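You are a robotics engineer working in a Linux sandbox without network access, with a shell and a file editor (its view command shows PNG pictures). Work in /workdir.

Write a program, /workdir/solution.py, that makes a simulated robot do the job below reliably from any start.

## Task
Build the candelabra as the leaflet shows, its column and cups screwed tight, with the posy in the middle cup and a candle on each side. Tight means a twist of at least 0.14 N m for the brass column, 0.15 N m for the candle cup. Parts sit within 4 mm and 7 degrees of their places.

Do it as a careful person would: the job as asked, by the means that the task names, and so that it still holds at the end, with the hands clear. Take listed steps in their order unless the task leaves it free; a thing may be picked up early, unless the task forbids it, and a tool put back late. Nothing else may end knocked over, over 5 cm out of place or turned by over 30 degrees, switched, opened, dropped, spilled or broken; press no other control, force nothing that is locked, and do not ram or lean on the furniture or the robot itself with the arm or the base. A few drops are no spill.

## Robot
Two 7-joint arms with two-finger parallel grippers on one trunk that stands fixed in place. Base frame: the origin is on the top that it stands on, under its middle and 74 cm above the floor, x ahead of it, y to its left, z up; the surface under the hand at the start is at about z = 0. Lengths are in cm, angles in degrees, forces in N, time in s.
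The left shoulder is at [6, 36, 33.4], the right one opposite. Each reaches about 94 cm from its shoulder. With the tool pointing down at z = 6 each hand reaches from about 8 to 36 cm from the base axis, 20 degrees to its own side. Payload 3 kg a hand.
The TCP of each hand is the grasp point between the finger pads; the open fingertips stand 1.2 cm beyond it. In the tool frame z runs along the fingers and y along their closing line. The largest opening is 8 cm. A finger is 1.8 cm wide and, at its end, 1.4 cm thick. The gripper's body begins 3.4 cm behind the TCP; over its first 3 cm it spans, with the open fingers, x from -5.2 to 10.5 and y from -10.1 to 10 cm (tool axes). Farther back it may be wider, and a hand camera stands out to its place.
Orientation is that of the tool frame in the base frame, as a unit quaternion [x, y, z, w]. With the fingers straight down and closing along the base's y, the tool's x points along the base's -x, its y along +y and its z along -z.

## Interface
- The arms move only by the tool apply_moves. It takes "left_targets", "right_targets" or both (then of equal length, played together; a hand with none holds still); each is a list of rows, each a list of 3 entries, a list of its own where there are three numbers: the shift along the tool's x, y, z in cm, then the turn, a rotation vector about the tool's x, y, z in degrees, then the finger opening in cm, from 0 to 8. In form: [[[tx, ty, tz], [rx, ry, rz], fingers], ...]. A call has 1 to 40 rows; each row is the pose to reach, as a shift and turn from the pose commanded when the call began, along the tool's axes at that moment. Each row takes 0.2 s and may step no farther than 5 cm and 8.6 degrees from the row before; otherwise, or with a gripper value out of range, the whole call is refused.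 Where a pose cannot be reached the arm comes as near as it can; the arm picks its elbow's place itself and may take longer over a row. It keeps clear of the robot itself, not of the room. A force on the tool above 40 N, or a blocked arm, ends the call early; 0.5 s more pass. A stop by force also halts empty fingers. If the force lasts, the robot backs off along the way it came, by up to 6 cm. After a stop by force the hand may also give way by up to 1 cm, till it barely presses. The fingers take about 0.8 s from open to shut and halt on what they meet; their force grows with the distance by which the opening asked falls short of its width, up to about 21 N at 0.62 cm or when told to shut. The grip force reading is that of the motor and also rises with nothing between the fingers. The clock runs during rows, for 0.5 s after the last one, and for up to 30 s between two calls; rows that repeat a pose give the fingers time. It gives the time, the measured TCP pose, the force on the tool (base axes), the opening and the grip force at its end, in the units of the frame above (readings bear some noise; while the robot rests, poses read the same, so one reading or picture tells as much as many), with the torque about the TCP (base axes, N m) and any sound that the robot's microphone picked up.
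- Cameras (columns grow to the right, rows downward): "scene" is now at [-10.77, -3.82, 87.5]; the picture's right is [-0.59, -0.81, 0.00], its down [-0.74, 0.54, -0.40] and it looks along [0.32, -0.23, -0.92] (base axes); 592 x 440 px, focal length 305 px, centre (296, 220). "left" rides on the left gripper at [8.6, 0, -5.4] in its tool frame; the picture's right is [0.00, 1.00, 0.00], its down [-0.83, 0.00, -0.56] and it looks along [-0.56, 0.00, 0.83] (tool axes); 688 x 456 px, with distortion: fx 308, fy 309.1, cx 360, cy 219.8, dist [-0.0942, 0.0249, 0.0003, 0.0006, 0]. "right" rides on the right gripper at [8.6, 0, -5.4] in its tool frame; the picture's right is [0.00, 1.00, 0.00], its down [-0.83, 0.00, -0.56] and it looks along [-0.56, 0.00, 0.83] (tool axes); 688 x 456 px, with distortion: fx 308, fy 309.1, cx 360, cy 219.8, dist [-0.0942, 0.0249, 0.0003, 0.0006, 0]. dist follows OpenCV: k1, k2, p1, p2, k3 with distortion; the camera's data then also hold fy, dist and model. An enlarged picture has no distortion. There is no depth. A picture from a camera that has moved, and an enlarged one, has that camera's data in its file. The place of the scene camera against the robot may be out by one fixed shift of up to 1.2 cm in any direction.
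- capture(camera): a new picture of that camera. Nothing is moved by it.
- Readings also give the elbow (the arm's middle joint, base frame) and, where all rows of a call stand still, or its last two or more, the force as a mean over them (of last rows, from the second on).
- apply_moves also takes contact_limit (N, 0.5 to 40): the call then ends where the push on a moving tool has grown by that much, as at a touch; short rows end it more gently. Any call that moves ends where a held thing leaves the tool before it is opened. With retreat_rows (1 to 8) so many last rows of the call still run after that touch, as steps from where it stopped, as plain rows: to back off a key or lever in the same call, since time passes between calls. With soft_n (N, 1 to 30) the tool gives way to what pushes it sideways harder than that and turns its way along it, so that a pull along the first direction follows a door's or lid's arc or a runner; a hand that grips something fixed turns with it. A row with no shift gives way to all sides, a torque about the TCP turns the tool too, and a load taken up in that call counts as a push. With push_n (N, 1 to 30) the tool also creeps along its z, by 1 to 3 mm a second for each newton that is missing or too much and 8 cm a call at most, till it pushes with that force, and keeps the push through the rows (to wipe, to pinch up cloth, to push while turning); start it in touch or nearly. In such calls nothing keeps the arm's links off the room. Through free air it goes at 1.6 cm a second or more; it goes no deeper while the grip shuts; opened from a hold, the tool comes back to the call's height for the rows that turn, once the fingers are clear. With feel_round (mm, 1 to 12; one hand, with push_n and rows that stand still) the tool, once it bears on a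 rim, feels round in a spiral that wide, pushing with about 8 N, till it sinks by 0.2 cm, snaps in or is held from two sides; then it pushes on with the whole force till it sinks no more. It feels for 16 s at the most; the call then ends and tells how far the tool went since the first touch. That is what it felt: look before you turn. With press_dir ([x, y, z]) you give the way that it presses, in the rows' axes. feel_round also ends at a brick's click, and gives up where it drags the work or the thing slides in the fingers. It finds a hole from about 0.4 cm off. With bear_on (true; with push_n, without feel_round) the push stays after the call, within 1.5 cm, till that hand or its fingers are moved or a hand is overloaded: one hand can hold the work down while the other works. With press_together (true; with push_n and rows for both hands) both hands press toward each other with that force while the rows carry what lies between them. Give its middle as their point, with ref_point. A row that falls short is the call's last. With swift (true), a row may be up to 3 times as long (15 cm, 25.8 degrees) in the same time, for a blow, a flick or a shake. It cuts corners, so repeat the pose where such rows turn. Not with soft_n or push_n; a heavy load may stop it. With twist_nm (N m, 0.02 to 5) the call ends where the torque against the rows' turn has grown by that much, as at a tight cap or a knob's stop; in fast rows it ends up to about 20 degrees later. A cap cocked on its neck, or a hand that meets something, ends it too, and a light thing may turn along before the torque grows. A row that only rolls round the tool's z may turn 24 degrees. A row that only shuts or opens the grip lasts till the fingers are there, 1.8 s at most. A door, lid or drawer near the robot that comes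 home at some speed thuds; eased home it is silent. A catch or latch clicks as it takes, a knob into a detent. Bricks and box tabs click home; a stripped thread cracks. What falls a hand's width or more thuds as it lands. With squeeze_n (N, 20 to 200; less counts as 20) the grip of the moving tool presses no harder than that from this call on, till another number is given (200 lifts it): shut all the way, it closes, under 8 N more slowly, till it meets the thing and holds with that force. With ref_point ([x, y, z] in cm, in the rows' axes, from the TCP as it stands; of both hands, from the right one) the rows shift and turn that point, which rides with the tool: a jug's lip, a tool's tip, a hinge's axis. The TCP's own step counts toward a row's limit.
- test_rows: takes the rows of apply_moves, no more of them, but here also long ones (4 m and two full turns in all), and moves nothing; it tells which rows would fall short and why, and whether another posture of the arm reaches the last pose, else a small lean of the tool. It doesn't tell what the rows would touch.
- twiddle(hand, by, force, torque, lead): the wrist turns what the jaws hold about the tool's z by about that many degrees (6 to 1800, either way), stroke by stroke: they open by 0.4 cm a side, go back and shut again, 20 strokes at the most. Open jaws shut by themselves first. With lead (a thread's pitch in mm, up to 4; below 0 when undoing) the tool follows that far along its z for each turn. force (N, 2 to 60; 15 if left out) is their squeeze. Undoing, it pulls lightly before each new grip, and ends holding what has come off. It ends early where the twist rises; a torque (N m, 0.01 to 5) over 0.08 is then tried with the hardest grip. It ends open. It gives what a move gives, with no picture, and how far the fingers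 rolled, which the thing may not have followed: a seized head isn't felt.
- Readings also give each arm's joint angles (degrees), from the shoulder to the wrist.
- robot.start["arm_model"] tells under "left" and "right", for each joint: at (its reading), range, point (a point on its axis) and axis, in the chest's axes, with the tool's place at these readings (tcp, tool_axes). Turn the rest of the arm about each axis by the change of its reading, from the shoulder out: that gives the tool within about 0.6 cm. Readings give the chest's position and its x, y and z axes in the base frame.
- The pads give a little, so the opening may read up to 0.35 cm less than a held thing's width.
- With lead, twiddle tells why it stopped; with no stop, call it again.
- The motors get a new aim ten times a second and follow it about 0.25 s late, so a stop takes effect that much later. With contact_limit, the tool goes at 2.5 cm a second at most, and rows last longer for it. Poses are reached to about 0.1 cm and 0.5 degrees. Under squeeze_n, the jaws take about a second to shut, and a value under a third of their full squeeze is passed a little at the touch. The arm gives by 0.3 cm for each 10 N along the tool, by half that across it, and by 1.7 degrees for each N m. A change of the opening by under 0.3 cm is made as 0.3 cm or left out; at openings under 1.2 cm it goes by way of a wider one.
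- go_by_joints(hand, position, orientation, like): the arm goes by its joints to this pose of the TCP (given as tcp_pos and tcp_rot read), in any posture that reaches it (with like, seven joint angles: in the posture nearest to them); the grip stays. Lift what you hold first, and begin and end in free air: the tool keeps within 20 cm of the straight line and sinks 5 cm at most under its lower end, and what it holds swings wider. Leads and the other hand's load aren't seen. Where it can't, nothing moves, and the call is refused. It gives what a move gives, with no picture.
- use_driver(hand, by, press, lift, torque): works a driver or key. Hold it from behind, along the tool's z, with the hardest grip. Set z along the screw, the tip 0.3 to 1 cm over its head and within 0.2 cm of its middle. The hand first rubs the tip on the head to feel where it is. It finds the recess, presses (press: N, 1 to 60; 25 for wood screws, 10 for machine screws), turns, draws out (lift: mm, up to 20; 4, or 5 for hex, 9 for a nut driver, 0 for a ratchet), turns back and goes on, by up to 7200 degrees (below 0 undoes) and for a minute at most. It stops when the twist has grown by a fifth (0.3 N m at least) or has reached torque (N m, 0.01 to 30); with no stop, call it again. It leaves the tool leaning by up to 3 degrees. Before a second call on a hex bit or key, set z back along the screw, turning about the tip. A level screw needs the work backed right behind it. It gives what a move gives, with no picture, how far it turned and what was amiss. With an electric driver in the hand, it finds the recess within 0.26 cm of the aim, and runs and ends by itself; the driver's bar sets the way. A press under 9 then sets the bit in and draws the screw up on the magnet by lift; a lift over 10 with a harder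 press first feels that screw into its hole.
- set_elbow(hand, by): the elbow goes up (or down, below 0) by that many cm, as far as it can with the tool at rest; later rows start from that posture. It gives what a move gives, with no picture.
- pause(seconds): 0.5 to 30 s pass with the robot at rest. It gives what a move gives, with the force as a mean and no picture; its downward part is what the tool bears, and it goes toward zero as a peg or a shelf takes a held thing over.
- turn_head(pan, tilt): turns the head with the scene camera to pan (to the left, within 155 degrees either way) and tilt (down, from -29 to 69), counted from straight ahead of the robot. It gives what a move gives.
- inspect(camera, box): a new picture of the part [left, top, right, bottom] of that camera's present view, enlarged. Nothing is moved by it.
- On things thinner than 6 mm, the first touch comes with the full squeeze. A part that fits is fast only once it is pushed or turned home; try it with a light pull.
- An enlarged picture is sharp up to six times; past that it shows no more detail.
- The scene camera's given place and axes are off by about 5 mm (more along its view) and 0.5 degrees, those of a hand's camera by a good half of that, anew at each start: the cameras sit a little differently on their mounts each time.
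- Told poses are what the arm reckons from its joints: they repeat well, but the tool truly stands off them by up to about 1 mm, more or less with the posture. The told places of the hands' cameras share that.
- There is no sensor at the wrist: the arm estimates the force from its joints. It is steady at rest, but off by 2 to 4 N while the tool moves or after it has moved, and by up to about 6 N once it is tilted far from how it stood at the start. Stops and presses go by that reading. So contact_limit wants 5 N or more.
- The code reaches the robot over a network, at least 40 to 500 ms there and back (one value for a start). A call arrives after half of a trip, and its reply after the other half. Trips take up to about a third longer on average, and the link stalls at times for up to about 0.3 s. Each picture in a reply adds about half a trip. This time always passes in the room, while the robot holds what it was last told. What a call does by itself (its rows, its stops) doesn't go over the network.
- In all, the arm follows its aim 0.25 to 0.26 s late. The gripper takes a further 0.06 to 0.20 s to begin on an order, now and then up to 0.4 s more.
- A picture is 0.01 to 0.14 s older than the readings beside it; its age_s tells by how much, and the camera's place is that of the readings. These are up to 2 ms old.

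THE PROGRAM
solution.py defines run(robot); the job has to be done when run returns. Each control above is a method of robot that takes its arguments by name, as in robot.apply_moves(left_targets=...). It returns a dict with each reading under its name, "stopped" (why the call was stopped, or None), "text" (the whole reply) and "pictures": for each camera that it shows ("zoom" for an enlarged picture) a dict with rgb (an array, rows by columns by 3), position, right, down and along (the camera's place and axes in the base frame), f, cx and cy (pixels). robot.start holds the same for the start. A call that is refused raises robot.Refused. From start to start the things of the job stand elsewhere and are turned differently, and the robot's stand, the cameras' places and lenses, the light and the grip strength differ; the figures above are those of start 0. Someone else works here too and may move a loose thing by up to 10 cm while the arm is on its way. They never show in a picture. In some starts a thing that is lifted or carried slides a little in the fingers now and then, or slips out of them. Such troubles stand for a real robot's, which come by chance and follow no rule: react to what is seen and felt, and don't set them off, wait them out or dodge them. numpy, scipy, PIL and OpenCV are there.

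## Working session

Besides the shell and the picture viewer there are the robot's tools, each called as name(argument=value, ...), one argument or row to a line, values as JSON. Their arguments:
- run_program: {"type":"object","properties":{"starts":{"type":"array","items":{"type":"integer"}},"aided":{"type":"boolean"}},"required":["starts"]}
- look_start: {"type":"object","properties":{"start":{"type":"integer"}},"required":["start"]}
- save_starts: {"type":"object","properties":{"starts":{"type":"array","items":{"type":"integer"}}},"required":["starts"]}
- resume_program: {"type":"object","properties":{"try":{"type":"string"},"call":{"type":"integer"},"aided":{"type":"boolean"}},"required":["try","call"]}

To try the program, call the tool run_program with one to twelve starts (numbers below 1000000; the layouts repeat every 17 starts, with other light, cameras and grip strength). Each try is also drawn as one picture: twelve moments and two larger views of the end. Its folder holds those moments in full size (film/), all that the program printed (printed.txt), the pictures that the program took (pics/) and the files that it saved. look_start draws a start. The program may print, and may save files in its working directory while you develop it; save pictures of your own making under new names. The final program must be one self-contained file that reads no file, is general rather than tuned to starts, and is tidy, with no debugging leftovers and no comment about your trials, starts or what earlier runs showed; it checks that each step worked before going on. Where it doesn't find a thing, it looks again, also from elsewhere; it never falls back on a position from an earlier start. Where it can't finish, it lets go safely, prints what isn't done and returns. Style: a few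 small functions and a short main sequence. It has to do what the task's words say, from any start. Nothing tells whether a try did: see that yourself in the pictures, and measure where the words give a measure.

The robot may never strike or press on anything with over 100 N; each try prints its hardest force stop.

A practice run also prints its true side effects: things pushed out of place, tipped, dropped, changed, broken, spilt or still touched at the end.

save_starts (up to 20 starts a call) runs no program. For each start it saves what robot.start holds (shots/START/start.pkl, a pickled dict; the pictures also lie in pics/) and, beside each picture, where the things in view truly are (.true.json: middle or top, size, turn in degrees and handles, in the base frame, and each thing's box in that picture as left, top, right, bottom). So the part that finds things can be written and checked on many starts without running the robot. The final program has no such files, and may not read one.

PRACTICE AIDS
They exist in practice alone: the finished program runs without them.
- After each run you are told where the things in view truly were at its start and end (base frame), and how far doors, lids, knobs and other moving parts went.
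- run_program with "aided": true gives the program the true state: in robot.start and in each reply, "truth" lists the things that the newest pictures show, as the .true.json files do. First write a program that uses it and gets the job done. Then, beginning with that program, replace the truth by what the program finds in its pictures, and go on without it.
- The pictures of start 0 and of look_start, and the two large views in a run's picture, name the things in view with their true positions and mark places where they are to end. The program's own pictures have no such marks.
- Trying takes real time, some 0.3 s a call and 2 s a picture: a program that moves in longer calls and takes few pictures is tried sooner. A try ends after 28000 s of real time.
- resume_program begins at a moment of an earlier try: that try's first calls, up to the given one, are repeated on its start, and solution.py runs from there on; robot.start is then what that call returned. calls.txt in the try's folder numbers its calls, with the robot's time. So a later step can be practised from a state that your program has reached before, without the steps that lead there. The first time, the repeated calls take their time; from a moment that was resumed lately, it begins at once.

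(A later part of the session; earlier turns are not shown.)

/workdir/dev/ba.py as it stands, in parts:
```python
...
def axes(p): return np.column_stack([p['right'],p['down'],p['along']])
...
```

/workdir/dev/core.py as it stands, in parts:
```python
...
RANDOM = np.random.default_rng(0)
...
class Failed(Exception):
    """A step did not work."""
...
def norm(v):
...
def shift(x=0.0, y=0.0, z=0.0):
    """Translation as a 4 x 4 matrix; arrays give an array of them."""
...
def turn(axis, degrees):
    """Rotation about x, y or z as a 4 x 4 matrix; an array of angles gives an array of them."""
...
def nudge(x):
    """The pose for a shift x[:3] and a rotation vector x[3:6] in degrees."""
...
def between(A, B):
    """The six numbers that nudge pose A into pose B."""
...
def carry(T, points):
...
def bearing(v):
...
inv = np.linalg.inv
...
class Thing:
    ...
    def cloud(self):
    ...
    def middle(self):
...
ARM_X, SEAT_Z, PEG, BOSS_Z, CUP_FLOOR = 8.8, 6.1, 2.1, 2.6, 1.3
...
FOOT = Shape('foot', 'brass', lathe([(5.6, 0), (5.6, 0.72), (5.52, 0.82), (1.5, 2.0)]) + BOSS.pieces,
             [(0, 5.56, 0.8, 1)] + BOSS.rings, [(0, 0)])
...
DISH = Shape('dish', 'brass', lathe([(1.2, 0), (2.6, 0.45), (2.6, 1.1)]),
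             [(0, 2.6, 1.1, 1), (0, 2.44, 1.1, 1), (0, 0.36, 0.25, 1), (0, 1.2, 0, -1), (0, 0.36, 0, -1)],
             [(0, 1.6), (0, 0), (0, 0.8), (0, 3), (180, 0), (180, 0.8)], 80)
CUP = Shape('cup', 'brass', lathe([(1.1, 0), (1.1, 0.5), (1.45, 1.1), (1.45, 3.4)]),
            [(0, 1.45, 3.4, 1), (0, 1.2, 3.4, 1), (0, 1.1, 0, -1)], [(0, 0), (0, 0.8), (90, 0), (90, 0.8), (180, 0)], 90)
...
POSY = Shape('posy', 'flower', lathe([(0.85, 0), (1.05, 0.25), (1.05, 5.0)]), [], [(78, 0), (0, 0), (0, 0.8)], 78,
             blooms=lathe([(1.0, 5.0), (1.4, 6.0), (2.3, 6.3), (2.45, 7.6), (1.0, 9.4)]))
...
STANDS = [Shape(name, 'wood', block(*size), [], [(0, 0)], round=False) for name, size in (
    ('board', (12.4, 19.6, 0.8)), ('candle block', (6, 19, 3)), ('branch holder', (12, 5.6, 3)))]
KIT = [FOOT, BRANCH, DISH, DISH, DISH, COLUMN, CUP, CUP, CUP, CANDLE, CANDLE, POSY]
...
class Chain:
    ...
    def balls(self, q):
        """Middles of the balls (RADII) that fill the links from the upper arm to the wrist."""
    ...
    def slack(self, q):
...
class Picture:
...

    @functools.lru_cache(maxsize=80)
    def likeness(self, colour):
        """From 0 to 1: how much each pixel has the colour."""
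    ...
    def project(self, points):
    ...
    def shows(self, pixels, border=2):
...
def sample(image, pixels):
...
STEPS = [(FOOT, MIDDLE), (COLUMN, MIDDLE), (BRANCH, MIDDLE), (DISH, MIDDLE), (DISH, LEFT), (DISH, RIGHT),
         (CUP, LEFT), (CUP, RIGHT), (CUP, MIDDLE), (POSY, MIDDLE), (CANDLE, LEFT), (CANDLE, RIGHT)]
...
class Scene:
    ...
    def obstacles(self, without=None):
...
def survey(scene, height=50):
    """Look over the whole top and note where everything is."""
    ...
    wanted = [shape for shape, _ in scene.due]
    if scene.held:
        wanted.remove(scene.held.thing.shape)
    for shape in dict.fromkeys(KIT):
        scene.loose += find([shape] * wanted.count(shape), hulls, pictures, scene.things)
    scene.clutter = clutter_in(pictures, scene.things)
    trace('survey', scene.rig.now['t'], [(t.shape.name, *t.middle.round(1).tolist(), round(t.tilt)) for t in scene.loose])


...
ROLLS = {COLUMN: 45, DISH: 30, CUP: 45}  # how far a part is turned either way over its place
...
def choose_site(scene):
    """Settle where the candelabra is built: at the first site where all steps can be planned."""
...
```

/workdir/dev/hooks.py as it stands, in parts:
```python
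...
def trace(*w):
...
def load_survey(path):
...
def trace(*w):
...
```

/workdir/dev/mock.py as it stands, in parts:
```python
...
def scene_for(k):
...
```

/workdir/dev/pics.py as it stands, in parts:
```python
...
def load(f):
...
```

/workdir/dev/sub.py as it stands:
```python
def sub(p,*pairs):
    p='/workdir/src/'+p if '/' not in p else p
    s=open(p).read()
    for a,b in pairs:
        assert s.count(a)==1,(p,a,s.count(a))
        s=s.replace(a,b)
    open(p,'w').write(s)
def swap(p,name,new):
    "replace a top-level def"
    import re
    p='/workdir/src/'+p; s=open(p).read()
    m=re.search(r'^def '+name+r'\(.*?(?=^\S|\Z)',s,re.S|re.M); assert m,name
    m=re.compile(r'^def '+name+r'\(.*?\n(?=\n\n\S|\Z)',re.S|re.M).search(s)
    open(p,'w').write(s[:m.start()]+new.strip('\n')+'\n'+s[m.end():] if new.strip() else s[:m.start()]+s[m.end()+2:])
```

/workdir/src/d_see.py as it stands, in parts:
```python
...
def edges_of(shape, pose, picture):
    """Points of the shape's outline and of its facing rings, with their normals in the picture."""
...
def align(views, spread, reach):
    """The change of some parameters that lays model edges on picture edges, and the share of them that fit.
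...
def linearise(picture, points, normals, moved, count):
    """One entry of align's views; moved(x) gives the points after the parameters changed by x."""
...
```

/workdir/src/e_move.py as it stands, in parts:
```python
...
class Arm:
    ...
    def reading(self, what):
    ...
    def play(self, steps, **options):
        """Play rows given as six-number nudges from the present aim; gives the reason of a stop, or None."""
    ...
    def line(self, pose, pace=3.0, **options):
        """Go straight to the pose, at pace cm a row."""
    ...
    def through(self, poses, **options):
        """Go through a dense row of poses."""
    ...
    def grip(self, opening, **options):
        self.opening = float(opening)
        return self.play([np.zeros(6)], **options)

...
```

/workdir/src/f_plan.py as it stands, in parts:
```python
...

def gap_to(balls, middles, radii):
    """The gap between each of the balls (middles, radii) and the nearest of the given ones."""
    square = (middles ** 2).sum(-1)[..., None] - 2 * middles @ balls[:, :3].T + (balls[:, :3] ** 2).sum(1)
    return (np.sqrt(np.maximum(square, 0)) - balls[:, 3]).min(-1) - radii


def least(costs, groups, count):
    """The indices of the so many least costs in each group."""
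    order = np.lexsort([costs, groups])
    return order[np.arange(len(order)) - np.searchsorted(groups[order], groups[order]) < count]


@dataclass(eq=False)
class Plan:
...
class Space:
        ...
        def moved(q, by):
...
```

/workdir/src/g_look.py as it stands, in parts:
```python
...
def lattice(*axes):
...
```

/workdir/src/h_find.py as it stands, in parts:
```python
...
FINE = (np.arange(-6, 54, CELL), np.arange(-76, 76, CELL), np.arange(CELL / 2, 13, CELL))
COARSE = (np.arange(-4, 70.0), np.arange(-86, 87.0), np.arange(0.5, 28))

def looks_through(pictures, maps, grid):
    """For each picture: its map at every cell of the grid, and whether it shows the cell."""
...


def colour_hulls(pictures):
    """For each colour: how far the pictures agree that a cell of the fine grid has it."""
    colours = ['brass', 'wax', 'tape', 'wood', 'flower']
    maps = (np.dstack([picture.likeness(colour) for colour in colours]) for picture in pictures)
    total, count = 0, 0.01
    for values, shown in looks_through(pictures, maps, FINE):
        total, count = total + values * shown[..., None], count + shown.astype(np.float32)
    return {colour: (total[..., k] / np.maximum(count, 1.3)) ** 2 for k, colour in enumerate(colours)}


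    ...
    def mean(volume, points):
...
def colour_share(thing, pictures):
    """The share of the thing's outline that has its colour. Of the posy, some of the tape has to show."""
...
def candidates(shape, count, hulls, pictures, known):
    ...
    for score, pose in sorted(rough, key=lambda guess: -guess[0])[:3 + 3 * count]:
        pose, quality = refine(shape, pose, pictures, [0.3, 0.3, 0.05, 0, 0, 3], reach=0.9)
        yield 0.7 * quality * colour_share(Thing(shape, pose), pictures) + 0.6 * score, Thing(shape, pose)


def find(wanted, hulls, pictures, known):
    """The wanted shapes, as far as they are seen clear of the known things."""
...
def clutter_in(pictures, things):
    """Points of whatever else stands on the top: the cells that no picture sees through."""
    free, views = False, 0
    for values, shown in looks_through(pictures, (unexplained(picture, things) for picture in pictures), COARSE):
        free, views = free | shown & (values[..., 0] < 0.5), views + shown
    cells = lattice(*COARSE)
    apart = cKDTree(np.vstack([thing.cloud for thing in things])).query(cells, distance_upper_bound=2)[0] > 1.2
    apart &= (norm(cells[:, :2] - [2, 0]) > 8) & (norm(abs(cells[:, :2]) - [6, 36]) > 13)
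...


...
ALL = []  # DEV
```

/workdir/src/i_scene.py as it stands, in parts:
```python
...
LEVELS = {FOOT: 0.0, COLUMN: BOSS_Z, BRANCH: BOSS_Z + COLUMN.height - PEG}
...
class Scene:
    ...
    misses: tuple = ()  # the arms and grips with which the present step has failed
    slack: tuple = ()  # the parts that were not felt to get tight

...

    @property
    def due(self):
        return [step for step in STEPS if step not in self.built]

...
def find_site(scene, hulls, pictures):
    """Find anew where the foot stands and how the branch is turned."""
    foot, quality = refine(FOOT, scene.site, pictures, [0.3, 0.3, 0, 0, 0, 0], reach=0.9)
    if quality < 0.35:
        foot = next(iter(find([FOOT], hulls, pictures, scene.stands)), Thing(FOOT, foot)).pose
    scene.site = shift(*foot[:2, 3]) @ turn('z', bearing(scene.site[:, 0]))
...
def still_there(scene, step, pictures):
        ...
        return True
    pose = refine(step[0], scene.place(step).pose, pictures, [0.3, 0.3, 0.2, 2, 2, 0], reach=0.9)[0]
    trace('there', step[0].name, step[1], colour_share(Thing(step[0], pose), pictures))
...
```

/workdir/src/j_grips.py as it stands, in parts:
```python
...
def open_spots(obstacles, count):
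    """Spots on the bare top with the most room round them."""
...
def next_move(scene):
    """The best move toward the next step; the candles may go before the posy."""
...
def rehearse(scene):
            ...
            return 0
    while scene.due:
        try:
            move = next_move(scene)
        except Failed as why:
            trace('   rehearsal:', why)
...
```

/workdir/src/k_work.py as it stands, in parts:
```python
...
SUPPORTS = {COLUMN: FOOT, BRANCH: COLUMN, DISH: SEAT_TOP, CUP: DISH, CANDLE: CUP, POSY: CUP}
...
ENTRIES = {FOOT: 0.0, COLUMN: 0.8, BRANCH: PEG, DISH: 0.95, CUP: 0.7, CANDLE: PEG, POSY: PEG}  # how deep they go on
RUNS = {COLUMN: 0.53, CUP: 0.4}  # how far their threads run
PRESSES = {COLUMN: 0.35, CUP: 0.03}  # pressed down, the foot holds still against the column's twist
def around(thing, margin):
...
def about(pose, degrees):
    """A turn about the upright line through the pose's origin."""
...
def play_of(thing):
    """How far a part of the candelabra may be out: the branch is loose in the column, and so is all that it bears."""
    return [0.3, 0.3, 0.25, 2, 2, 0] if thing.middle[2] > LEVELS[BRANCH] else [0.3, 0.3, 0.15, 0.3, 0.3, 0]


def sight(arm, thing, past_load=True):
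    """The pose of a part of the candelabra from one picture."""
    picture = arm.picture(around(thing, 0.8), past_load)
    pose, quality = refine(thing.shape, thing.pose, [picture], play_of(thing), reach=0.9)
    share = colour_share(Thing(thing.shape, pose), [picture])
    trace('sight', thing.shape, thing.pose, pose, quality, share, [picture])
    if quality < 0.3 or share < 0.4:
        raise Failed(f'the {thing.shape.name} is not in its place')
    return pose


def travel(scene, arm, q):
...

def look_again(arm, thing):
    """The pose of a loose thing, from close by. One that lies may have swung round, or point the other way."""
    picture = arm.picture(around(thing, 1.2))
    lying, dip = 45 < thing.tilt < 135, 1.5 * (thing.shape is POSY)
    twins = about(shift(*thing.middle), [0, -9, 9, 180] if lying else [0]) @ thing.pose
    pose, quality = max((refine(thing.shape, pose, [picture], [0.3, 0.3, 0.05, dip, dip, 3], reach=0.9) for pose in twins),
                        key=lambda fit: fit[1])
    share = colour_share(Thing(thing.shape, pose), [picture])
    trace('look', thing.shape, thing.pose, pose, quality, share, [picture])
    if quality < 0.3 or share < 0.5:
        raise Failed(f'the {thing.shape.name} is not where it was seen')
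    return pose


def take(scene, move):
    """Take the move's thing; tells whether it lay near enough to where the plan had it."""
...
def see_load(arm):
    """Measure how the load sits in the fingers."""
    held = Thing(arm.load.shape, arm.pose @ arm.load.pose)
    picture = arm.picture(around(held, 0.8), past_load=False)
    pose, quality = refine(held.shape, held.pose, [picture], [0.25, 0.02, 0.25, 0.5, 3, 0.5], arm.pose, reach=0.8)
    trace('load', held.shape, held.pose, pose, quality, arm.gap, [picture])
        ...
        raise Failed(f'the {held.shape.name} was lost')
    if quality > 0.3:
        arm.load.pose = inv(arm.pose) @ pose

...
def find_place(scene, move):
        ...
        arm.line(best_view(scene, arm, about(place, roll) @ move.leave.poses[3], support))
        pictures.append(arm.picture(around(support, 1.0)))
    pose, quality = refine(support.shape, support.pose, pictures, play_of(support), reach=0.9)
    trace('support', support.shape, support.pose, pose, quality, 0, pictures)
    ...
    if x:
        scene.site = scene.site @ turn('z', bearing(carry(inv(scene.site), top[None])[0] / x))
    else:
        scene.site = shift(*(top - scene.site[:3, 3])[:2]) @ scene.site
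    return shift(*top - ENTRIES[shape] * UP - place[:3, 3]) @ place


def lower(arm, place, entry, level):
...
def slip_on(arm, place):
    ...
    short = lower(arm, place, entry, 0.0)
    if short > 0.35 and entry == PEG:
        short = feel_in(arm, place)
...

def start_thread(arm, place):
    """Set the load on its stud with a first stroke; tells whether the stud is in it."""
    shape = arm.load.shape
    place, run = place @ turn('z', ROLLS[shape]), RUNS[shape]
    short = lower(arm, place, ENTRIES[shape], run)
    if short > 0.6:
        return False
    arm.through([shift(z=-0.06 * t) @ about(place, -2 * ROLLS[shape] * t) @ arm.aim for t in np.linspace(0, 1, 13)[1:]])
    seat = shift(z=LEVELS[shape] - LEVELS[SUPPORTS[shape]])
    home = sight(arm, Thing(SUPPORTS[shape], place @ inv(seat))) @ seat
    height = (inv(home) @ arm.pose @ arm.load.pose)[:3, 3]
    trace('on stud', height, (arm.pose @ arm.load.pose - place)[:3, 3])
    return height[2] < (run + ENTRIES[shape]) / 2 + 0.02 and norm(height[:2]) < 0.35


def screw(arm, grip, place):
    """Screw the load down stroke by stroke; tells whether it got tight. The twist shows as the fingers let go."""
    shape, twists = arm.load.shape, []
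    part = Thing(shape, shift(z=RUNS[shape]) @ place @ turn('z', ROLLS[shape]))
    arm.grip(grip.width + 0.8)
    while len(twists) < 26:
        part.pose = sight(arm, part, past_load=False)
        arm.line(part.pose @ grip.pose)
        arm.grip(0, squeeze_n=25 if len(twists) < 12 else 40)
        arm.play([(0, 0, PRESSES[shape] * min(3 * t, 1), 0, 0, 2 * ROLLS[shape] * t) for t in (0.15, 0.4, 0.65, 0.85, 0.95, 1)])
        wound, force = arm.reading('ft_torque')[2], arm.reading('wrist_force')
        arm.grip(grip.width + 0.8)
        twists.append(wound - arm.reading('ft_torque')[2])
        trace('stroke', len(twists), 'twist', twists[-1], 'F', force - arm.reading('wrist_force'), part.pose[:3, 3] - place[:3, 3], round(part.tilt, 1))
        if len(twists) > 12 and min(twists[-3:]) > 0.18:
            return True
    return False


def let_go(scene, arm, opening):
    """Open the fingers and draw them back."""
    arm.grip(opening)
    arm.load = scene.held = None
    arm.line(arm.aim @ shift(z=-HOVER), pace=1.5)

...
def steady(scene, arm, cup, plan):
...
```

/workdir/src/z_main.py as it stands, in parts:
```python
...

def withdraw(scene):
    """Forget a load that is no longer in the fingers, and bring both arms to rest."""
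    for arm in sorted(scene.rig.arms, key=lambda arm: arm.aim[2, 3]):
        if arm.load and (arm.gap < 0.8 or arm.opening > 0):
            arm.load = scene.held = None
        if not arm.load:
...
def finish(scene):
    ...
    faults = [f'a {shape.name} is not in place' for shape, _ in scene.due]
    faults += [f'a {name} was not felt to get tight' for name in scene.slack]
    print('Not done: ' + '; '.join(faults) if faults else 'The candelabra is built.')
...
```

```bash
cd /workdir && ./py - <<'E'
from sub import *
swap('d_see.py','refine','''
def refine(shape, pose, pictures, spread, axes=np.eye(4), reach=0.9):
    """Fit the shape's pose to the pictures' edges. spread: likely error along and about the given axes."""
    quality = 0.0
    for share in (1.0, 0.4):
        views = []
        for picture in pictures:
            points, normals = edges_of(shape, pose, picture)
            if len(points) > 15:
                views.append(linearise(picture, points, normals, lambda x: carry(jog(shape, pose, axes, x), points), 6))
        if not views:
            return pose, 0.0
        x, quality = align(views, share * np.array(spread, float), share * reach)
        pose = jog(shape, pose, axes, x) @ pose
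    return pose, quality


def jog(shape, pose, axes, x):
    """The motion for a nudge along and about the given axes, laid through the shape's middle."""
    pivot = axes.copy()
    pivot[:3, 3] = (pose @ shift(z=shape.body[:, 2].mean()))[:3, 3]
    return pivot @ nudge(x) @ inv(pivot)


def search(shape, pose, pictures, spread, axes=np.eye(4)):
    """Like refine, but while the fit is poor it is tried again from poses round about."""
    best = refine(shape, pose, pictures, spread, axes)
    for _ in range(24):
        if best[1] < 0.62:
            start = jog(shape, pose, axes, RANDOM.uniform(-1, 1, 6) * spread * [4, 4, 3, 2, 3, 3]) @ pose
            best = max(best, refine(shape, start, pictures, spread, axes), key=lambda fit: fit[1])
    return best
''')
sub('h_find.py',("[0.3, 0.3, 0.05, 0, 0, 3], reach=0.9)","[0.3, 0.3, 0.05, 0, 0, 3])"))
sub('i_scene.py',("refine(FOOT, scene.site, pictures, [0.3, 0.3, 0, 0, 0, 0], reach=0.9)","search(FOOT, scene.site, pictures, [0.3, 0.3, 0, 0, 0, 0])"),
("[0.3, 0.3, 0.2, 2, 2, 0], reach=0.9)[0]","[0.3, 0.3, 0.2, 2, 2, 0])[0]"),
("# the parts that were not felt to get tight","# the steps whose part is on its thread, but was not felt to get tight"),
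("""    @property
    def due(self):""","""    def note(self, x, point):
        \"\"\"Correct the site by a point that was seen on the upright line through the stud at x.\"\"\"
        if x:
            self.site = self.site @ turn('z', bearing(carry(inv(self.site), point[None])[0] / x))
        else:
            self.site = shift(*(point - self.site[:3, 3])[:2]) @ self.site

    @property
    def due(self):"""))
sub('e_move.py',("self.opening = float(opening)","self.opening = min(float(opening), 8.0)"))
swap('k_work.py','sight','''
def sight(arm, thing, past_load=True):
    """The pose of a part of the candelabra from one picture."""
    picture = arm.picture(around(thing, 1.2), past_load)
    pose, quality = search(thing.shape, thing.pose, [picture], play_of(thing))
    share = colour_share(Thing(thing.shape, pose), [picture])
    trace('sight', thing.shape, thing.pose, pose, quality, share, [picture])
    if quality < 0.35 or share < 0.4:
        raise Failed(f'the {thing.shape.name} is not in its place')
    return pose
''')
swap('k_work.py','look_again','''
def look_again(arm, thing):
    """The pose of a loose thing, from close by. It may stand on another level, or lie the other way round."""
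    picture, dip = arm.picture(around(thing, 1.5)), 1.5 * (thing.shape is POSY)
    lying, spread = 45 < thing.tilt < 135, [0.3, 0.3, 0.06, dip, dip, 3]
    levels = [0.0] + [z for z in (-0.8, 0.8) if thing.shape in (DISH, CUP) and thing.cloud[:, 2].min() + z > -0.3]
    twins = [shift(z=z) @ about(shift(*thing.middle), way) @ thing.pose for z in levels for way in [0, 180][:1 + lying]]
    fits = [search(thing.shape, pose, [picture], spread) for pose in twins]
    pose, quality = max(fits, key=lambda fit: fit[1] + 0.05 * (fit is fits[0]))
    share = colour_share(Thing(thing.shape, pose), [picture])
    trace('look', thing.shape, thing.pose, pose, quality, share, [picture])
    if quality < 0.35 or share < 0.5:
        raise Failed(f'the {thing.shape.name} is not where it was seen')
    return pose
''')
swap('k_work.py','start_thread','''
def start_thread(arm, place):
    """Set the load on its stud with a first stroke; tells whether the stud is in it."""
    shape, shares = arm.load.shape, np.linspace(0, 1, 13)[1:]
    run, roll = RUNS[shape], ROLLS[shape]
    if lower(arm, place @ turn('z', roll), ENTRIES[shape], run) > 0.6:
        return False
    arm.through([shift(z=-0.06 * t) @ about(place, -2 * roll * t) @ arm.aim for t in shares])
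    seat = shift(z=LEVELS[shape] - LEVELS[SUPPORTS[shape]])
    home = sight(arm, Thing(SUPPORTS[shape], place @ inv(seat))) @ seat
    offset = (inv(home) @ arm.pose @ arm.load.pose)[:3, 3]
    trace('on stud', offset, (arm.pose @ arm.load.pose - place)[:3, 3])
    if offset[2] < (run + ENTRIES[shape]) / 2 + 0.03 and norm(offset[:2]) < 0.35:
        return True
    arm.through([about(place, 2 * roll * t) @ arm.aim for t in shares])
    return False


def stroke(arm, grip, part, degrees, **options):
    """Grip the part, turn it clockwise and let go; gives how far it turned and the twist that it took."""
    start = part.pose @ grip.pose
    back = between(arm.aim, start)[5]
    arm.play([(0, 0, 0, 0, 0, back * t) for t in (0.25, 0.5, 0.75, 1)] + [between(arm.aim, start)])
    arm.grip(0, squeeze_n=28)
    shares = (0.1, 0.3, 0.55, 0.8, 0.95, 1)
    arm.play([(0, 0, PRESSES[part.shape] * min(5 * t, 1), 0, 0, degrees * t) for t in shares], **options)
    turned, wound = between(start, arm.measured)[5], arm.reading('ft_torque')[2]
    force = arm.reading('wrist_force')  # DEV
    arm.grip(grip.width + 0.8)
    trace('stroke', round(turned), 'twist', wound - arm.reading('ft_torque')[2], 'F', force - arm.reading('wrist_force'),
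          part.pose[:3, 3], round(part.tilt, 1))
    return turned, wound - arm.reading('ft_torque')[2]
''')
swap('k_work.py','screw','''
def screw(arm, grip, part):
    """Screw the part down in long strokes, and in short ones once it resists; tells whether it got tight."""
    whole, total, firm, short = 2 * ROLLS[part.shape], 0.0, 0, False
    for _ in range(45):
        near = total > 950
        turned, twist = stroke(arm, grip, part, 15 if short else whole, **{'twist_nm': 0.27} if near and not short else {})
        total, firm = total + turned, max(firm + (1 if near and twist > 0.18 else -1), 0)
        if firm == 3 or total > 2200:
            break
        short = firm > 0 or near and not short and turned < whole - 5
        part.pose = sight(arm, part, past_load=False)
    return firm == 3
''')
swap('k_work.py','fit','''
def set_on(scene, move):
    """Bring the load to its place, in up to three attempts; gives the place."""
    arm, shape = move.arm, move.step[0]
    for _ in range(3):
        place = find_place(scene, move)
        see_load(arm)
        if (start_thread if shape in RUNS else slip_on)(arm, place):
            return place
        arm.line(shift(z=ENTRIES[shape] + 1) @ arm.aim, pace=0.5)
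        arm.line(move.leave.poses[3])
    raise Failed(f'the {shape.name} does not go into its place')


def fit(scene, move):
    """Make the load a part of the candelabra."""
    arm, step = move.arm, move.step
    if move.leave.steadying:
        steady(scene, arm.other, *move.leave.steadying)
    part = Thing(step[0], set_on(scene, move))
    if part.shape in RUNS:
        arm.grip(move.grip.width + 0.8)
        part.pose = shift(z=RUNS[part.shape] / 2) @ part.pose @ turn('z', ROLLS[part.shape])
        part.pose = sight(arm, part, past_load=False)
        scene.built, scene.slack = [*scene.built, step], scene.slack + (step,)
        if screw(arm, move.grip, part):
            scene.slack = scene.slack[:-1]
    let_go(scene, arm, move.leave.opening)
    if move.leave.steadying:
        let_go(scene, arm.other, move.leave.opening)
    scene.note(step[1], sight(arm, part)[:3, 3])
    scene.built = [*scene.built, step] if step in scene.due else scene.built
''')
sub('k_work.py',("""refine(held.shape, held.pose, [picture], [0.25, 0.02, 0.25, 0.5, 3, 0.5], arm.pose, reach=0.8)""","""search(held.shape, held.pose, [picture], [0.25, 0.02, 0.25, 0.5, 3, 0.5], arm.pose)"""),
("picture = arm.picture(around(held, 0.8), past_load=False)","picture = arm.picture(around(held, 1.0), past_load=False)"),
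("""    if quality > 0.3:
        arm.load.pose""","""    if quality > 0.4:
        arm.load.pose"""),
("refine(support.shape, support.pose, pictures, play_of(support), reach=0.9)","search(support.shape, support.pose, pictures, play_of(support))"),
("arm.picture(around(support, 1.0))","arm.picture(around(support, 1.3))"),
("""    if quality < 0.35:
        raise Failed(f'the {support.shape.name}""","""    if quality < 0.42:
        raise Failed(f'the {support.shape.name}"""),
("""    if x:
        scene.site = scene.site @ turn('z', bearing(carry(inv(scene.site), top[None])[0] / x))
    else:
        scene.site = shift(*(top - scene.site[:3, 3])[:2]) @ scene.site
""","""    scene.note(x, top)
"""),
("[0.3, 0.3, 0.25, 2, 2, 0] if","[0.3, 0.3, 0.3, 2, 2, 0] if"),
("    if short > 0.35 and entry == PEG","    if short > 0.35 and entry == PEG"))
sub('z_main.py',("[f'a {name} was not felt to get tight' for name in scene.slack]","[f'a {shape.name} was not felt to get tight' for shape, _ in scene.slack]"))
s=open('/workdir/dev/hooks.py').read()
s=s.replace("MOST=3\n","""MOST=5
import builtins as _b,os as _os
def print(*w):
    if _os.environ.get('LOUD') or 'dev' in __file__: return _b.print(*w)
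    with open('trace.txt','a') as f: _b.print(*w,file=f)
    if w and str(w[0]).startswith(('Setback','Not done','The ')): _b.print(' '.join(map(str,w))[:90])
""").replace("if _os.environ.get('LOUD') or 'dev' in __file__:","if __name__=='core':")
open('/workdir/dev/hooks.py','w').write(s)
E
sed -i 's/printed.txt/trace.txt/' dev/log; ./build; cat /tmp/f.py; free -m | head -2; cat > /tmp/s.py <<'E'
from mock import *
import resource
ps=load_survey(sorted(glob.glob('/workdir/runs/034_start12/survey_*'))[0]); t=time.time()
r=lambda s:print(s,resource.getrusage(0).ru_maxrss//1024,round(time.time()-t))
r('loaded'); h=colour_hulls(ps); r('hulls'); st=find(STANDS,h,ps,[]); r('stands'); L=[]
for shape in dict.fromkeys(KIT): L+=find([shape]*KIT.count(shape),h,ps,st+L)
r('parts'); clutter_in(ps,st+L); r('clutter'); print([(t.shape.name,t.middle.round(1).tolist(),round(t.merit,2)) for t in ALL if t.shape is DISH])
E
./py /tmp/s.py
```

```text
from mock import *
for k in map(int,sys.argv[1:]):
    sc=scene_for(k); t=time.time(); print('== layout',k,flush=True)
    choose_site(sc); print('   -> %.0fs'%(time.time()-t),flush=True)
               total        used        free      shared  buff/cache   available
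Mem:            3984         306        3716          13         171        3678
loaded 199 0
hulls 698 3
stands 698 6
parts 698 17
clutter 698 18
[('dish', [31.0, 26.8, 2.1], np.float64(0.87)), ('dish', [24.0, 26.4, 2.1], np.float64(0.85)), ('dish', [31.0, 26.9, 1.4], np.float64(0.84)), ('dish', [23.9, 26.4, 1.4], np.float64(0.82)), ('dish', [38.0, 27.3, 1.4], np.float64(0.76)), ('dish', [38.0, 27.2, 2.1], np.float64(0.73)), ('dish', [31.1, 27.1, 1.4], np.float64(0.72)), ('dish', [23.9, 26.6, 1.4], np.float64(0.68)), ('dish', [31.0, 27.5, 0.6], np.float64(0.66)), ('dish', [23.6, 27.1, 0.5], np.float64(0.66)), ('dish', [30.9, 26.1, 3.5], np.float64(0.55)), ('dish', [10.2, 10.7, 0.6], np.float64(0.5))]
```

```bash
cd /workdir && ./py - <<'E'
from sub import *
swap('g_look.py','looks_through','''
def gather(pictures, maps, grid):
    """For each cell of the grid: the sum of the maps of the pictures that show it, and their number."""
    size = [len(axis) for axis in grid]
    total, count = np.zeros(size + [maps[0].shape[2]], np.float32), np.zeros(size, np.float32)
    for k, x in enumerate(grid[0]):
        cells = lattice([x], *grid[1:]).reshape(*size[1:], 3)
        for picture, image in zip(pictures, maps):
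            u = picture.project(cells)
            shown = picture.shows(u)
            total[k] += sample(image, u).reshape(total[k].shape) * shown[..., None]
            count[k] += shown
    return total, count
''')
swap('g_look.py','colour_hulls','''
def colour_hulls(pictures):
    """For each colour: how far the pictures agree that a cell of the fine grid has it."""
    colours = ['brass', 'wax', 'tape', 'wood', 'flower']
    maps = [(255 * np.dstack([picture.likeness(colour) for colour in colours])).astype(np.uint8) for picture in pictures]
    total, count = gather(pictures, maps, FINE)
    return {colour: (total[..., k] / 255 / np.maximum(count, 1.3)) ** 2 for k, colour in enumerate(colours)}
''')
sub('h_find.py',("""    free, views = False, 0
    for values, shown in looks_through(pictures, (unexplained(picture, things) for picture in pictures), COARSE):
        free, views = free | shown & (values[..., 0] < 0.5), views + shown
    cells = lattice(*COARSE)
""","""    plain, views = gather(pictures, [1 - unexplained(picture, things)[..., None] for picture in pictures], COARSE)
    free, cells = plain[..., 0] > 0.5, lattice(*COARSE)
"""))
sub('c_arm.py',("maxsize=80","maxsize=32"))
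E
grep -n "CELL = \|^COARSE\|^FINE" src/*.py; ./build; ./py /tmp/s.py | head -5; cat dev/dtest.py dev/why.py
```

```text
src/h_find.py:3:CELL = 0.4
src/h_find.py:4:FINE = (np.arange(-6, 54, CELL), np.arange(-76, 76, CELL), np.arange(CELL / 2, 13, CELL))
src/h_find.py:5:COARSE = (np.arange(-4, 70.0), np.arange(-86, 87.0), np.arange(0.5, 28))
loaded 199 0
hulls 698 3
stands 698 6
parts 698 18
clutter 698 19
from svs import *
import time,sys
NM=dict(NAMES,**{'parts board':STANDS[0],'candle holder block':STANDS[1],'branch holder':STANDS[2]})
for k in map(int,sys.argv[1:]):
    ps=balanced(k); T=truth_of(k); t=time.time(); H=colour_hulls(ps); known=[]
    line=[]
    ALL.clear(); known=find(STANDS,H,ps,[])
    for s in STANDS+list(dict.fromkeys(KIT)):
        if s not in STANDS: known+=find([s]*KIT.count(s),H,ps,known)
        F=[t for t in known if t.shape is s]; AL=[t for t in ALL if t.shape is s]
        tr=[t for t in T if NM.get(t['name']) is s]
        def err(f):
            if not tr: return 0,0
            o=min(tr,key=lambda t:norm(f.middle-t['centre'])); return norm((f.middle-o['centre'])[:2 if s in STANDS else 3]),abs(angle(f.pose[:3,2],UP)-o['tilt'])
        good=lambda f:err(f)[0]<.6 and err(f)[1]<15
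        far=[f.merit for f in AL if err(f)[0]>2]; near=[f.merit for f in AL if err(f)[0]<2 and not good(f)]
        line.append(f"{s.name} "+','.join(f"{f.merit:.2f}"+('' if good(f) else '!!')+f"/{err(f)[0]:.2f}" for f in F)+(' MISSING' if len(F)<max(1,KIT.count(s)) else '')+f" [{max(near,default=0):.2f} {max(far,default=0):.2f}]")
    print(k,'%.0fs'%(time.time()-t),' '.join(line))
    C=clutter_in(ps,known); pickle.dump(([(t.shape.name,t.pose) for t in known],C),open(f'/workdir/dev/scene{k}.pkl','wb'))
from mock import *
def why(sc,th,top=3):
    shape=th.shape; obs=sc.obstacles(th)
    lab=np.concatenate([['clutter']*len(sc.clutter)]+[[t.shape.name]*len(t.cloud) for t in sc.things if t is not th]+[['own']*len(th.cloud)])
    allp=obs
    rise=2.8 if shape in (BRANCH,CANDLE) else 1
    for arm in sc.rig.arms:
        out=[]
        for g in GRIPS[shape]:
            tools=spun(th)@g.pose
            sp=sc.space(arm,th.pose[:3,3],allp,opening_for(g.width))
            path=np.stack([tools, tools @ shift(z=-HOVER / 2), tools @ shift(z=-HOVER), shift(z=rise) @ tools],1)
            m=carry(path,sp.balls[:,:3]); r=sp.balls[:,3]
            room=sp.room(m,r); body=gap_to(np.vstack([sp.robot,sp.base]),m,r)
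            e=np.minimum(room/sp.need,body)
            idx,q=arm.chain.solve(tools,8.0)
            le=sp.link_ease(q) if len(q) else []
            for i in range(len(tools)):
                s,b=np.unravel_index(np.argmin(e[i]),e[i].shape)
                if body[i,s,b]<room[i,s,b]/sp.need[b]:
                    B=np.vstack([sp.robot,sp.base]); j=np.argmin(norm(B[:,:3]-m[i,s,b])-B[:,3]); what='robot%s'%B[j].round(0)
                else:
                    d,j=sp.tree.query(m[i,s,b]); what='table' if m[i,s,b,2]<d else lab[j]+str(allp[j].round(1))
                l=max([le[k] for k in np.flatnonzero(idx==i)],default=-9)
                out.append((min(e[i].min(),l),e[i].min(),l,gname(g),i,s,sp.balls[b].round(1),round(float(min(room[i,s,b],body[i,s,b])),2),what,tools[i,:3,2].round(2)))
        out.sort(key=lambda o:-o[0])
        for o in out[:top]: print('  ',arm.name,'hand %.2f link %.2f'%o[1:3],*o[3:])
if __name__=='__main__':
    for a in sys.argv[1:]:
        k,n=a.split(':'); sc=scene_for(int(k))
        for th in sc.loose:
            if n in th.shape.name and not ways(sc,spun(th),GRIPS[th.shape],sc.obstacles(th),1):
                print(k,th.shape.name,th.middle.round(1),th.pose[:3,2].round(2)); why(sc,th,2)Traceback (most recent call last):
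  File "<stdin>", line 2, in <module>
  File "/workdir/dev/sub.py", line 12, in swap
    m=re.search(r'^def '+name+r'\(.*?(?=^\S|\Z)',s,re.S|re.M); assert m,name
                                                                      ^
AssertionError: looks_through
```

```bash
cd /workdir && ./py - <<'E'
from sub import *
swap('h_find.py','looks_through','''
def gather(pictures, maps, grid):
    """For each cell of the grid: the sum of the maps of the pictures that show it, and their number."""
    size = [len(axis) for axis in grid]
    total, count = np.zeros(size + [maps[0].shape[2]], np.float32), np.zeros(size, np.float32)
    for k, x in enumerate(grid[0]):
        cells = lattice([x], *grid[1:]).reshape(*size[1:], 3)
        for picture, image in zip(pictures, maps):
            u = picture.project(cells)
            shown = picture.shows(u)
            total[k] += sample(image, u).reshape(total[k].shape) * shown[..., None]
            count[k] += shown
    return total, count
''')
swap('h_find.py','colour_hulls','''
def colour_hulls(pictures):
    """For each colour: how far the pictures agree that a cell of the fine grid has it."""
    colours = ['brass', 'wax', 'tape', 'wood', 'flower']
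    maps = [(255 * np.dstack([picture.likeness(colour) for colour in colours])).astype(np.uint8) for picture in pictures]
    total, count = gather(pictures, maps, FINE)
    return {colour: (total[..., k] / 255 / np.maximum(count, 1.3)) ** 2 for k, colour in enumerate(colours)}
''')
sub('h_find.py',("""    free, views = False, 0
    for values, shown in looks_through(pictures, (unexplained(picture, things) for picture in pictures), COARSE):
        free, views = free | shown & (values[..., 0] < 0.5), views + shown
    cells = lattice(*COARSE)
""","""    plain, views = gather(pictures, [1 - unexplained(picture, things)[..., None] for picture in pictures], COARSE)
    free, cells = plain[..., 0] > 0.5, lattice(*COARSE)
"""))
sub('c_arm.py',("maxsize=80","maxsize=32"))
E
./build; ./py /tmp/s.py | head -5
cat > /tmp/f.py <<'E'
from mock import *
import resource
for k in map(int,sys.argv[1:]):
    sc=scene_for(k); t=time.time(); print('== layout',k,flush=True)
    choose_site(sc); print('   -> %.0fs'%(time.time()-t),resource.getrusage(0).ru_maxrss//1024,flush=True)
E
export OMP_NUM_THREADS=1 OPENBLAS_NUM_THREADS=1; (./py /tmp/f.py 0 1 2 3 4 5 6 7 > /tmp/f1.txt 2>&1 &  ./py /tmp/f.py 8 9 10 11 12 13 14 15 16 > /tmp/f2.txt 2>&1; wait); cat /tmp/f1.txt /tmp/f2.txt | sed 's/\[    0\] *//' | tr '\n' ' ' | sed 's/== /\n/g; s/  */ /g'
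```

```text
loaded 199 0
hulls 439 2
stands 439 5
parts 439 17
clutter 439 18
Traceback (most recent call last): File "/tmp/f.py", line 4, in <module> sc=scene_for(k); t=time.time(); print('
layout',k,flush=True) ~~~~~^^^^^^^^^^^^^^^^^^^^^^^^^^ TypeError: print() got an unexpected keyword argument 'flush' Traceback (most recent call last): File "/tmp/f.py", line 4, in <module> sc=scene_for(k); t=time.time(); print('
layout',k,flush=True) ~~~~~^^^^^^^^^^^^^^^^^^^^^^^^^^ TypeError: print() got an unexpected keyword argument 'flush' Traceback (most recent call last):
  File "<stdin>", line 31, in <module>
  File "/workdir/dev/sub.py", line 5, in sub
    assert s.count(a)==1,(p,a,s.count(a))
           ^^^^^^^^^^^^^
AssertionError: ('/workdir/src/c_arm.py', 'maxsize=80', 0)
```

```bash
cd /workdir && sed -i 's/maxsize=80/maxsize=24/' src/d_see.py && sed -i 's/^def print(\*w):/def print(*w,**k):/; s/return _b.print(\*w)/return _b.print(*w,**k)/' dev/hooks.py && ./build; ./py /tmp/s.py | head -5
export OMP_NUM_THREADS=1 OPENBLAS_NUM_THREADS=1; (./py /tmp/f.py 0 1 2 3 4 5 6 7 > /tmp/f1.txt 2>&1 &  ./py /tmp/f.py 8 9 10 11 12 13 14 15 16 > /tmp/f2.txt 2>&1; wait); cat /tmp/f1.txt /tmp/f2.txt | sed 's/\[    0\] *//' | tr '\n' ' ' | sed 's/== /\n/g; s/  */ /g'
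```

```text
loaded 199 0
hulls 356 2
stands 356 6
parts 356 17
clutter 356 18
Still running in the background as job /tmp/bash_jobs.1000/23ce8e494dc1 (pid 6307).
```

```bash
tail -n +6 /tmp/bash_jobs.1000/23ce8e494dc1/stdout | sed 's/rehearsal: no way to bring a //g; s/ to its place//g'
```

```text
layout 0 site [43. 3.] 75 12 -> 58s 395 
layout 1 site [43. 0.] 75 12 -> 74s 493 
layout 2 site [ 35.5 -12. ] 135 12 -> 62s 493 
layout 3 site [ 41.5 -42. ] 30 0 site [23.5 -7.5] 165 12 -> 109s 534 
layout 4 site [14.5 -4.5] 105 0 site [ 38.5 -25.5] 75 12 -> 84s 534 
layout 5 site [23.5 -4.5] 15 12 -> 56s 534 
layout 6 site [ 37. -16.5] 120 12 -> 48s 534 
layout 7 site [24.2 0.3] 165 stays 12 -> 76s 564 
layout 8 site [ 43. -36.] 15 0 site [16.6 -4.4] 120 stays 12 -> 59s 395 
layout 9 site [26.5 1.5] 150 12 -> 55s 418 
layout 10 site [26.5 1.5] 45 12 -> 84s 521 
layout 11 site [28. 4.5] 45 12 -> 80s 521 
layout 12 site [22.1 -3.3] 150 stays 12 -> 49s 521 
layout 13 site [24.8 -2.2] 30 stays 12 -> 62s 521 
layout 14 site [ 41.5 -33. ] 45 12 -> 62s 596 
layout 15 site [ 43. -31.5] 165 12 -> 44s 596 
layout 16 site [31. -4.5] 15 12 -> 69s 596 
```

```bash
cd /workdir && ./py - <<'E'
from sub import *
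swap('f_plan.py','gap_to','''
def gap_to(balls, middles, radii):
    """The gap between each of the balls (middles, radii) and the nearest of the given ones, up to 8."""
    gaps = np.full(middles.shape[:-1], 8.0)
    if middles.size:
        points = middles.reshape(-1, 3)
        outside = norm(balls[:, :3] - balls[:, :3].clip(points.min(0), points.max(0))) - balls[:, 3]
        square = (middles ** 2).sum(-1)
        for ball in balls[outside < 8 + radii.max()]:
            apart = np.sqrt(abs(square - middles @ (2 * ball[:3]) + ball[:3] @ ball[:3]))
            gaps = np.minimum(gaps, apart - ball[3] - radii)
    return gaps
''')
sub('k_work.py',("""    back = between(arm.aim, start)[5]
    arm.play([(0, 0, 0, 0, 0, back * t) for t in (0.25, 0.5, 0.75, 1)] + [between(arm.aim, start)])
""","""    back = between(arm.aim, start)
    roll = back * [0, 0, 0, 0, 0, 1]
    arm.play([*np.linspace(0, roll, 2 + int(abs(back[5]) / 23.5))[1:], (roll + back) / 2, back])
"""),
("""    home = sight(arm, Thing(SUPPORTS[shape], place @ inv(seat))) @ seat
""","""    try:
        home = sight(arm, Thing(SUPPORTS[shape], place @ inv(seat))) @ seat
    except Failed:
        home = place
"""),
("def sight(arm, thing, past_load=True):","def sight(arm, thing):"),("arm.picture(around(thing, 1.2), past_load)","arm.picture(around(thing, 1.2))"),
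("""        part.pose = sight(arm, part, past_load=False)
    return""","""        part.pose = sight(arm, part)
    return"""),
("""        arm.grip(move.grip.width + 0.8)
        part.pose = shift(z=RUNS[part.shape] / 2) @ part.pose @ turn('z', ROLLS[part.shape])
        part.pose = sight(arm, part, past_load=False)
        scene.built, scene.slack = [*scene.built, step], scene.slack + (step,)
        if screw(arm, move.grip, part):
            scene.slack = scene.slack[:-1]
    let_go""","""        release(scene, arm, move.grip.width + 0.8)
        part.pose = shift(z=RUNS[part.shape] / 2) @ part.pose @ turn('z', ROLLS[part.shape])
        part.pose = sight(arm, part)
        scene.slack += (step,)
    scene.built = [*scene.built, step]
    if part.shape in RUNS and screw(arm, move.grip, part):
        scene.slack = scene.slack[:-1]
    let_go"""),
("""    scene.built = [*scene.built, step] if step in scene.due else scene.built
""",""),
("""def let_go(scene, arm, opening):
    \"\"\"Open the fingers and draw them back.\"\"\"
    arm.grip(opening)
    arm.load = scene.held = None
""","""def release(scene, arm, opening):
    arm.grip(opening)
    arm.load = scene.held = None


def let_go(scene, arm, opening):
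    \"\"\"Open the fingers and draw them back.\"\"\"
    release(scene, arm, opening)
"""))
sub('z_main.py',("if arm.load and (arm.gap < 0.8 or arm.opening > 0):","if arm.load and arm.gap < 0.8:"),
("""    withdraw(scene)
    survey(scene, 50 - 3 * (setbacks % 3))
    if not scene.built and not scene.held:
        choose_site(scene)
""","""    \"\"\"Look over the top. As long as nothing is built on the foot, its site is chosen anew if it has moved.\"\"\"
    before = scene.site
    withdraw(scene)
    survey(scene, 50 - 3 * (setbacks % 3))
    if len(scene.built) == 1 and norm(before[:3, 3] - scene.site[:3, 3]) > 2:
        scene.loose, scene.built = [*scene.loose, scene.place(STEPS[0])], []
    if not scene.built and not (scene.held and scene.held.thing.shape is FOOT):
        choose_site(scene)
"""))
sub('j_grips.py',("""    while scene.due:
        try:
            move = next_move(scene)
""","""    if scene.held:
        spot = next(open_spots(scene.obstacles(), 1))
        scene.loose, scene.held = [*scene.loose, Thing(scene.held.thing.shape, shift(*spot))], None
    while scene.due:
        try:
            move = next_move(scene)
"""))
E
./build; export OMP_NUM_THREADS=1 OPENBLAS_NUM_THREADS=1; (./py /tmp/f.py 3 > /tmp/f1.txt 2>&1 &  ./py /tmp/f.py 14 > /tmp/f2.txt 2>&1; wait); cat /tmp/f1.txt /tmp/f2.txt; sed -n '/^def fit/,/^def carry_out/p' src/k_work.py
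```

```text
== layout 3
[    0]   site [ 41.5 -42. ] 30  0
[    0]   site [23.5 -7.5] 165  12
   -> 99s 141
== layout 14
[    0]   site [ 41.5 -33. ] 45  12
   -> 57s 148
def fit(scene, move):
    """Make the load a part of the candelabra."""
    arm, step = move.arm, move.step
    if move.leave.steadying:
        steady(scene, arm.other, *move.leave.steadying)
    part = Thing(step[0], set_on(scene, move))
    if part.shape in RUNS:
        release(scene, arm, move.grip.width + 0.8)
        part.pose = shift(z=RUNS[part.shape] / 2) @ part.pose @ turn('z', ROLLS[part.shape])
        part.pose = sight(arm, part)
        scene.slack += (step,)
    scene.built = [*scene.built, step]
    if part.shape in RUNS and screw(arm, move.grip, part):
        scene.slack = scene.slack[:-1]
    let_go(scene, arm, move.leave.opening)
    if move.leave.steadying:
        let_go(scene, arm.other, move.leave.opening)
    scene.note(step[1], sight(arm, part)[:3, 3])


def carry_out(scene, move):
```

```bash
cd /workdir && ls && wc -l src/*.py dev/hooks.py && cat dev/mk.sh && cat build && free -m
```

```text
build
dev
pics
py
runs
shots
solution.py
src
start0
   89 src/a_geom.py
  115 src/b_shapes.py
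   91 src/c_arm.py
  241 src/d_see.py
  135 src/e_move.py
  187 src/f_plan.py
   49 src/g_look.py
  145 src/h_find.py
   83 src/i_scene.py
  280 src/j_grips.py
  289 src/k_work.py
   77 src/z_main.py
   62 dev/hooks.py
 1843 total
#!/bin/bash
# solution.py = dev build (self-contained, with traces); optional extra file appended
cd /workdir; ./build; cat dev/core.py $1 > solution.py
#!/bin/bash
cd /workdir; cat src/*.py dev/hooks.py > dev/core.py
               total        used        free      shared  buff/cache   available
Mem:            3984         351        3491          13         365        3632
Swap:              0           0           0
```

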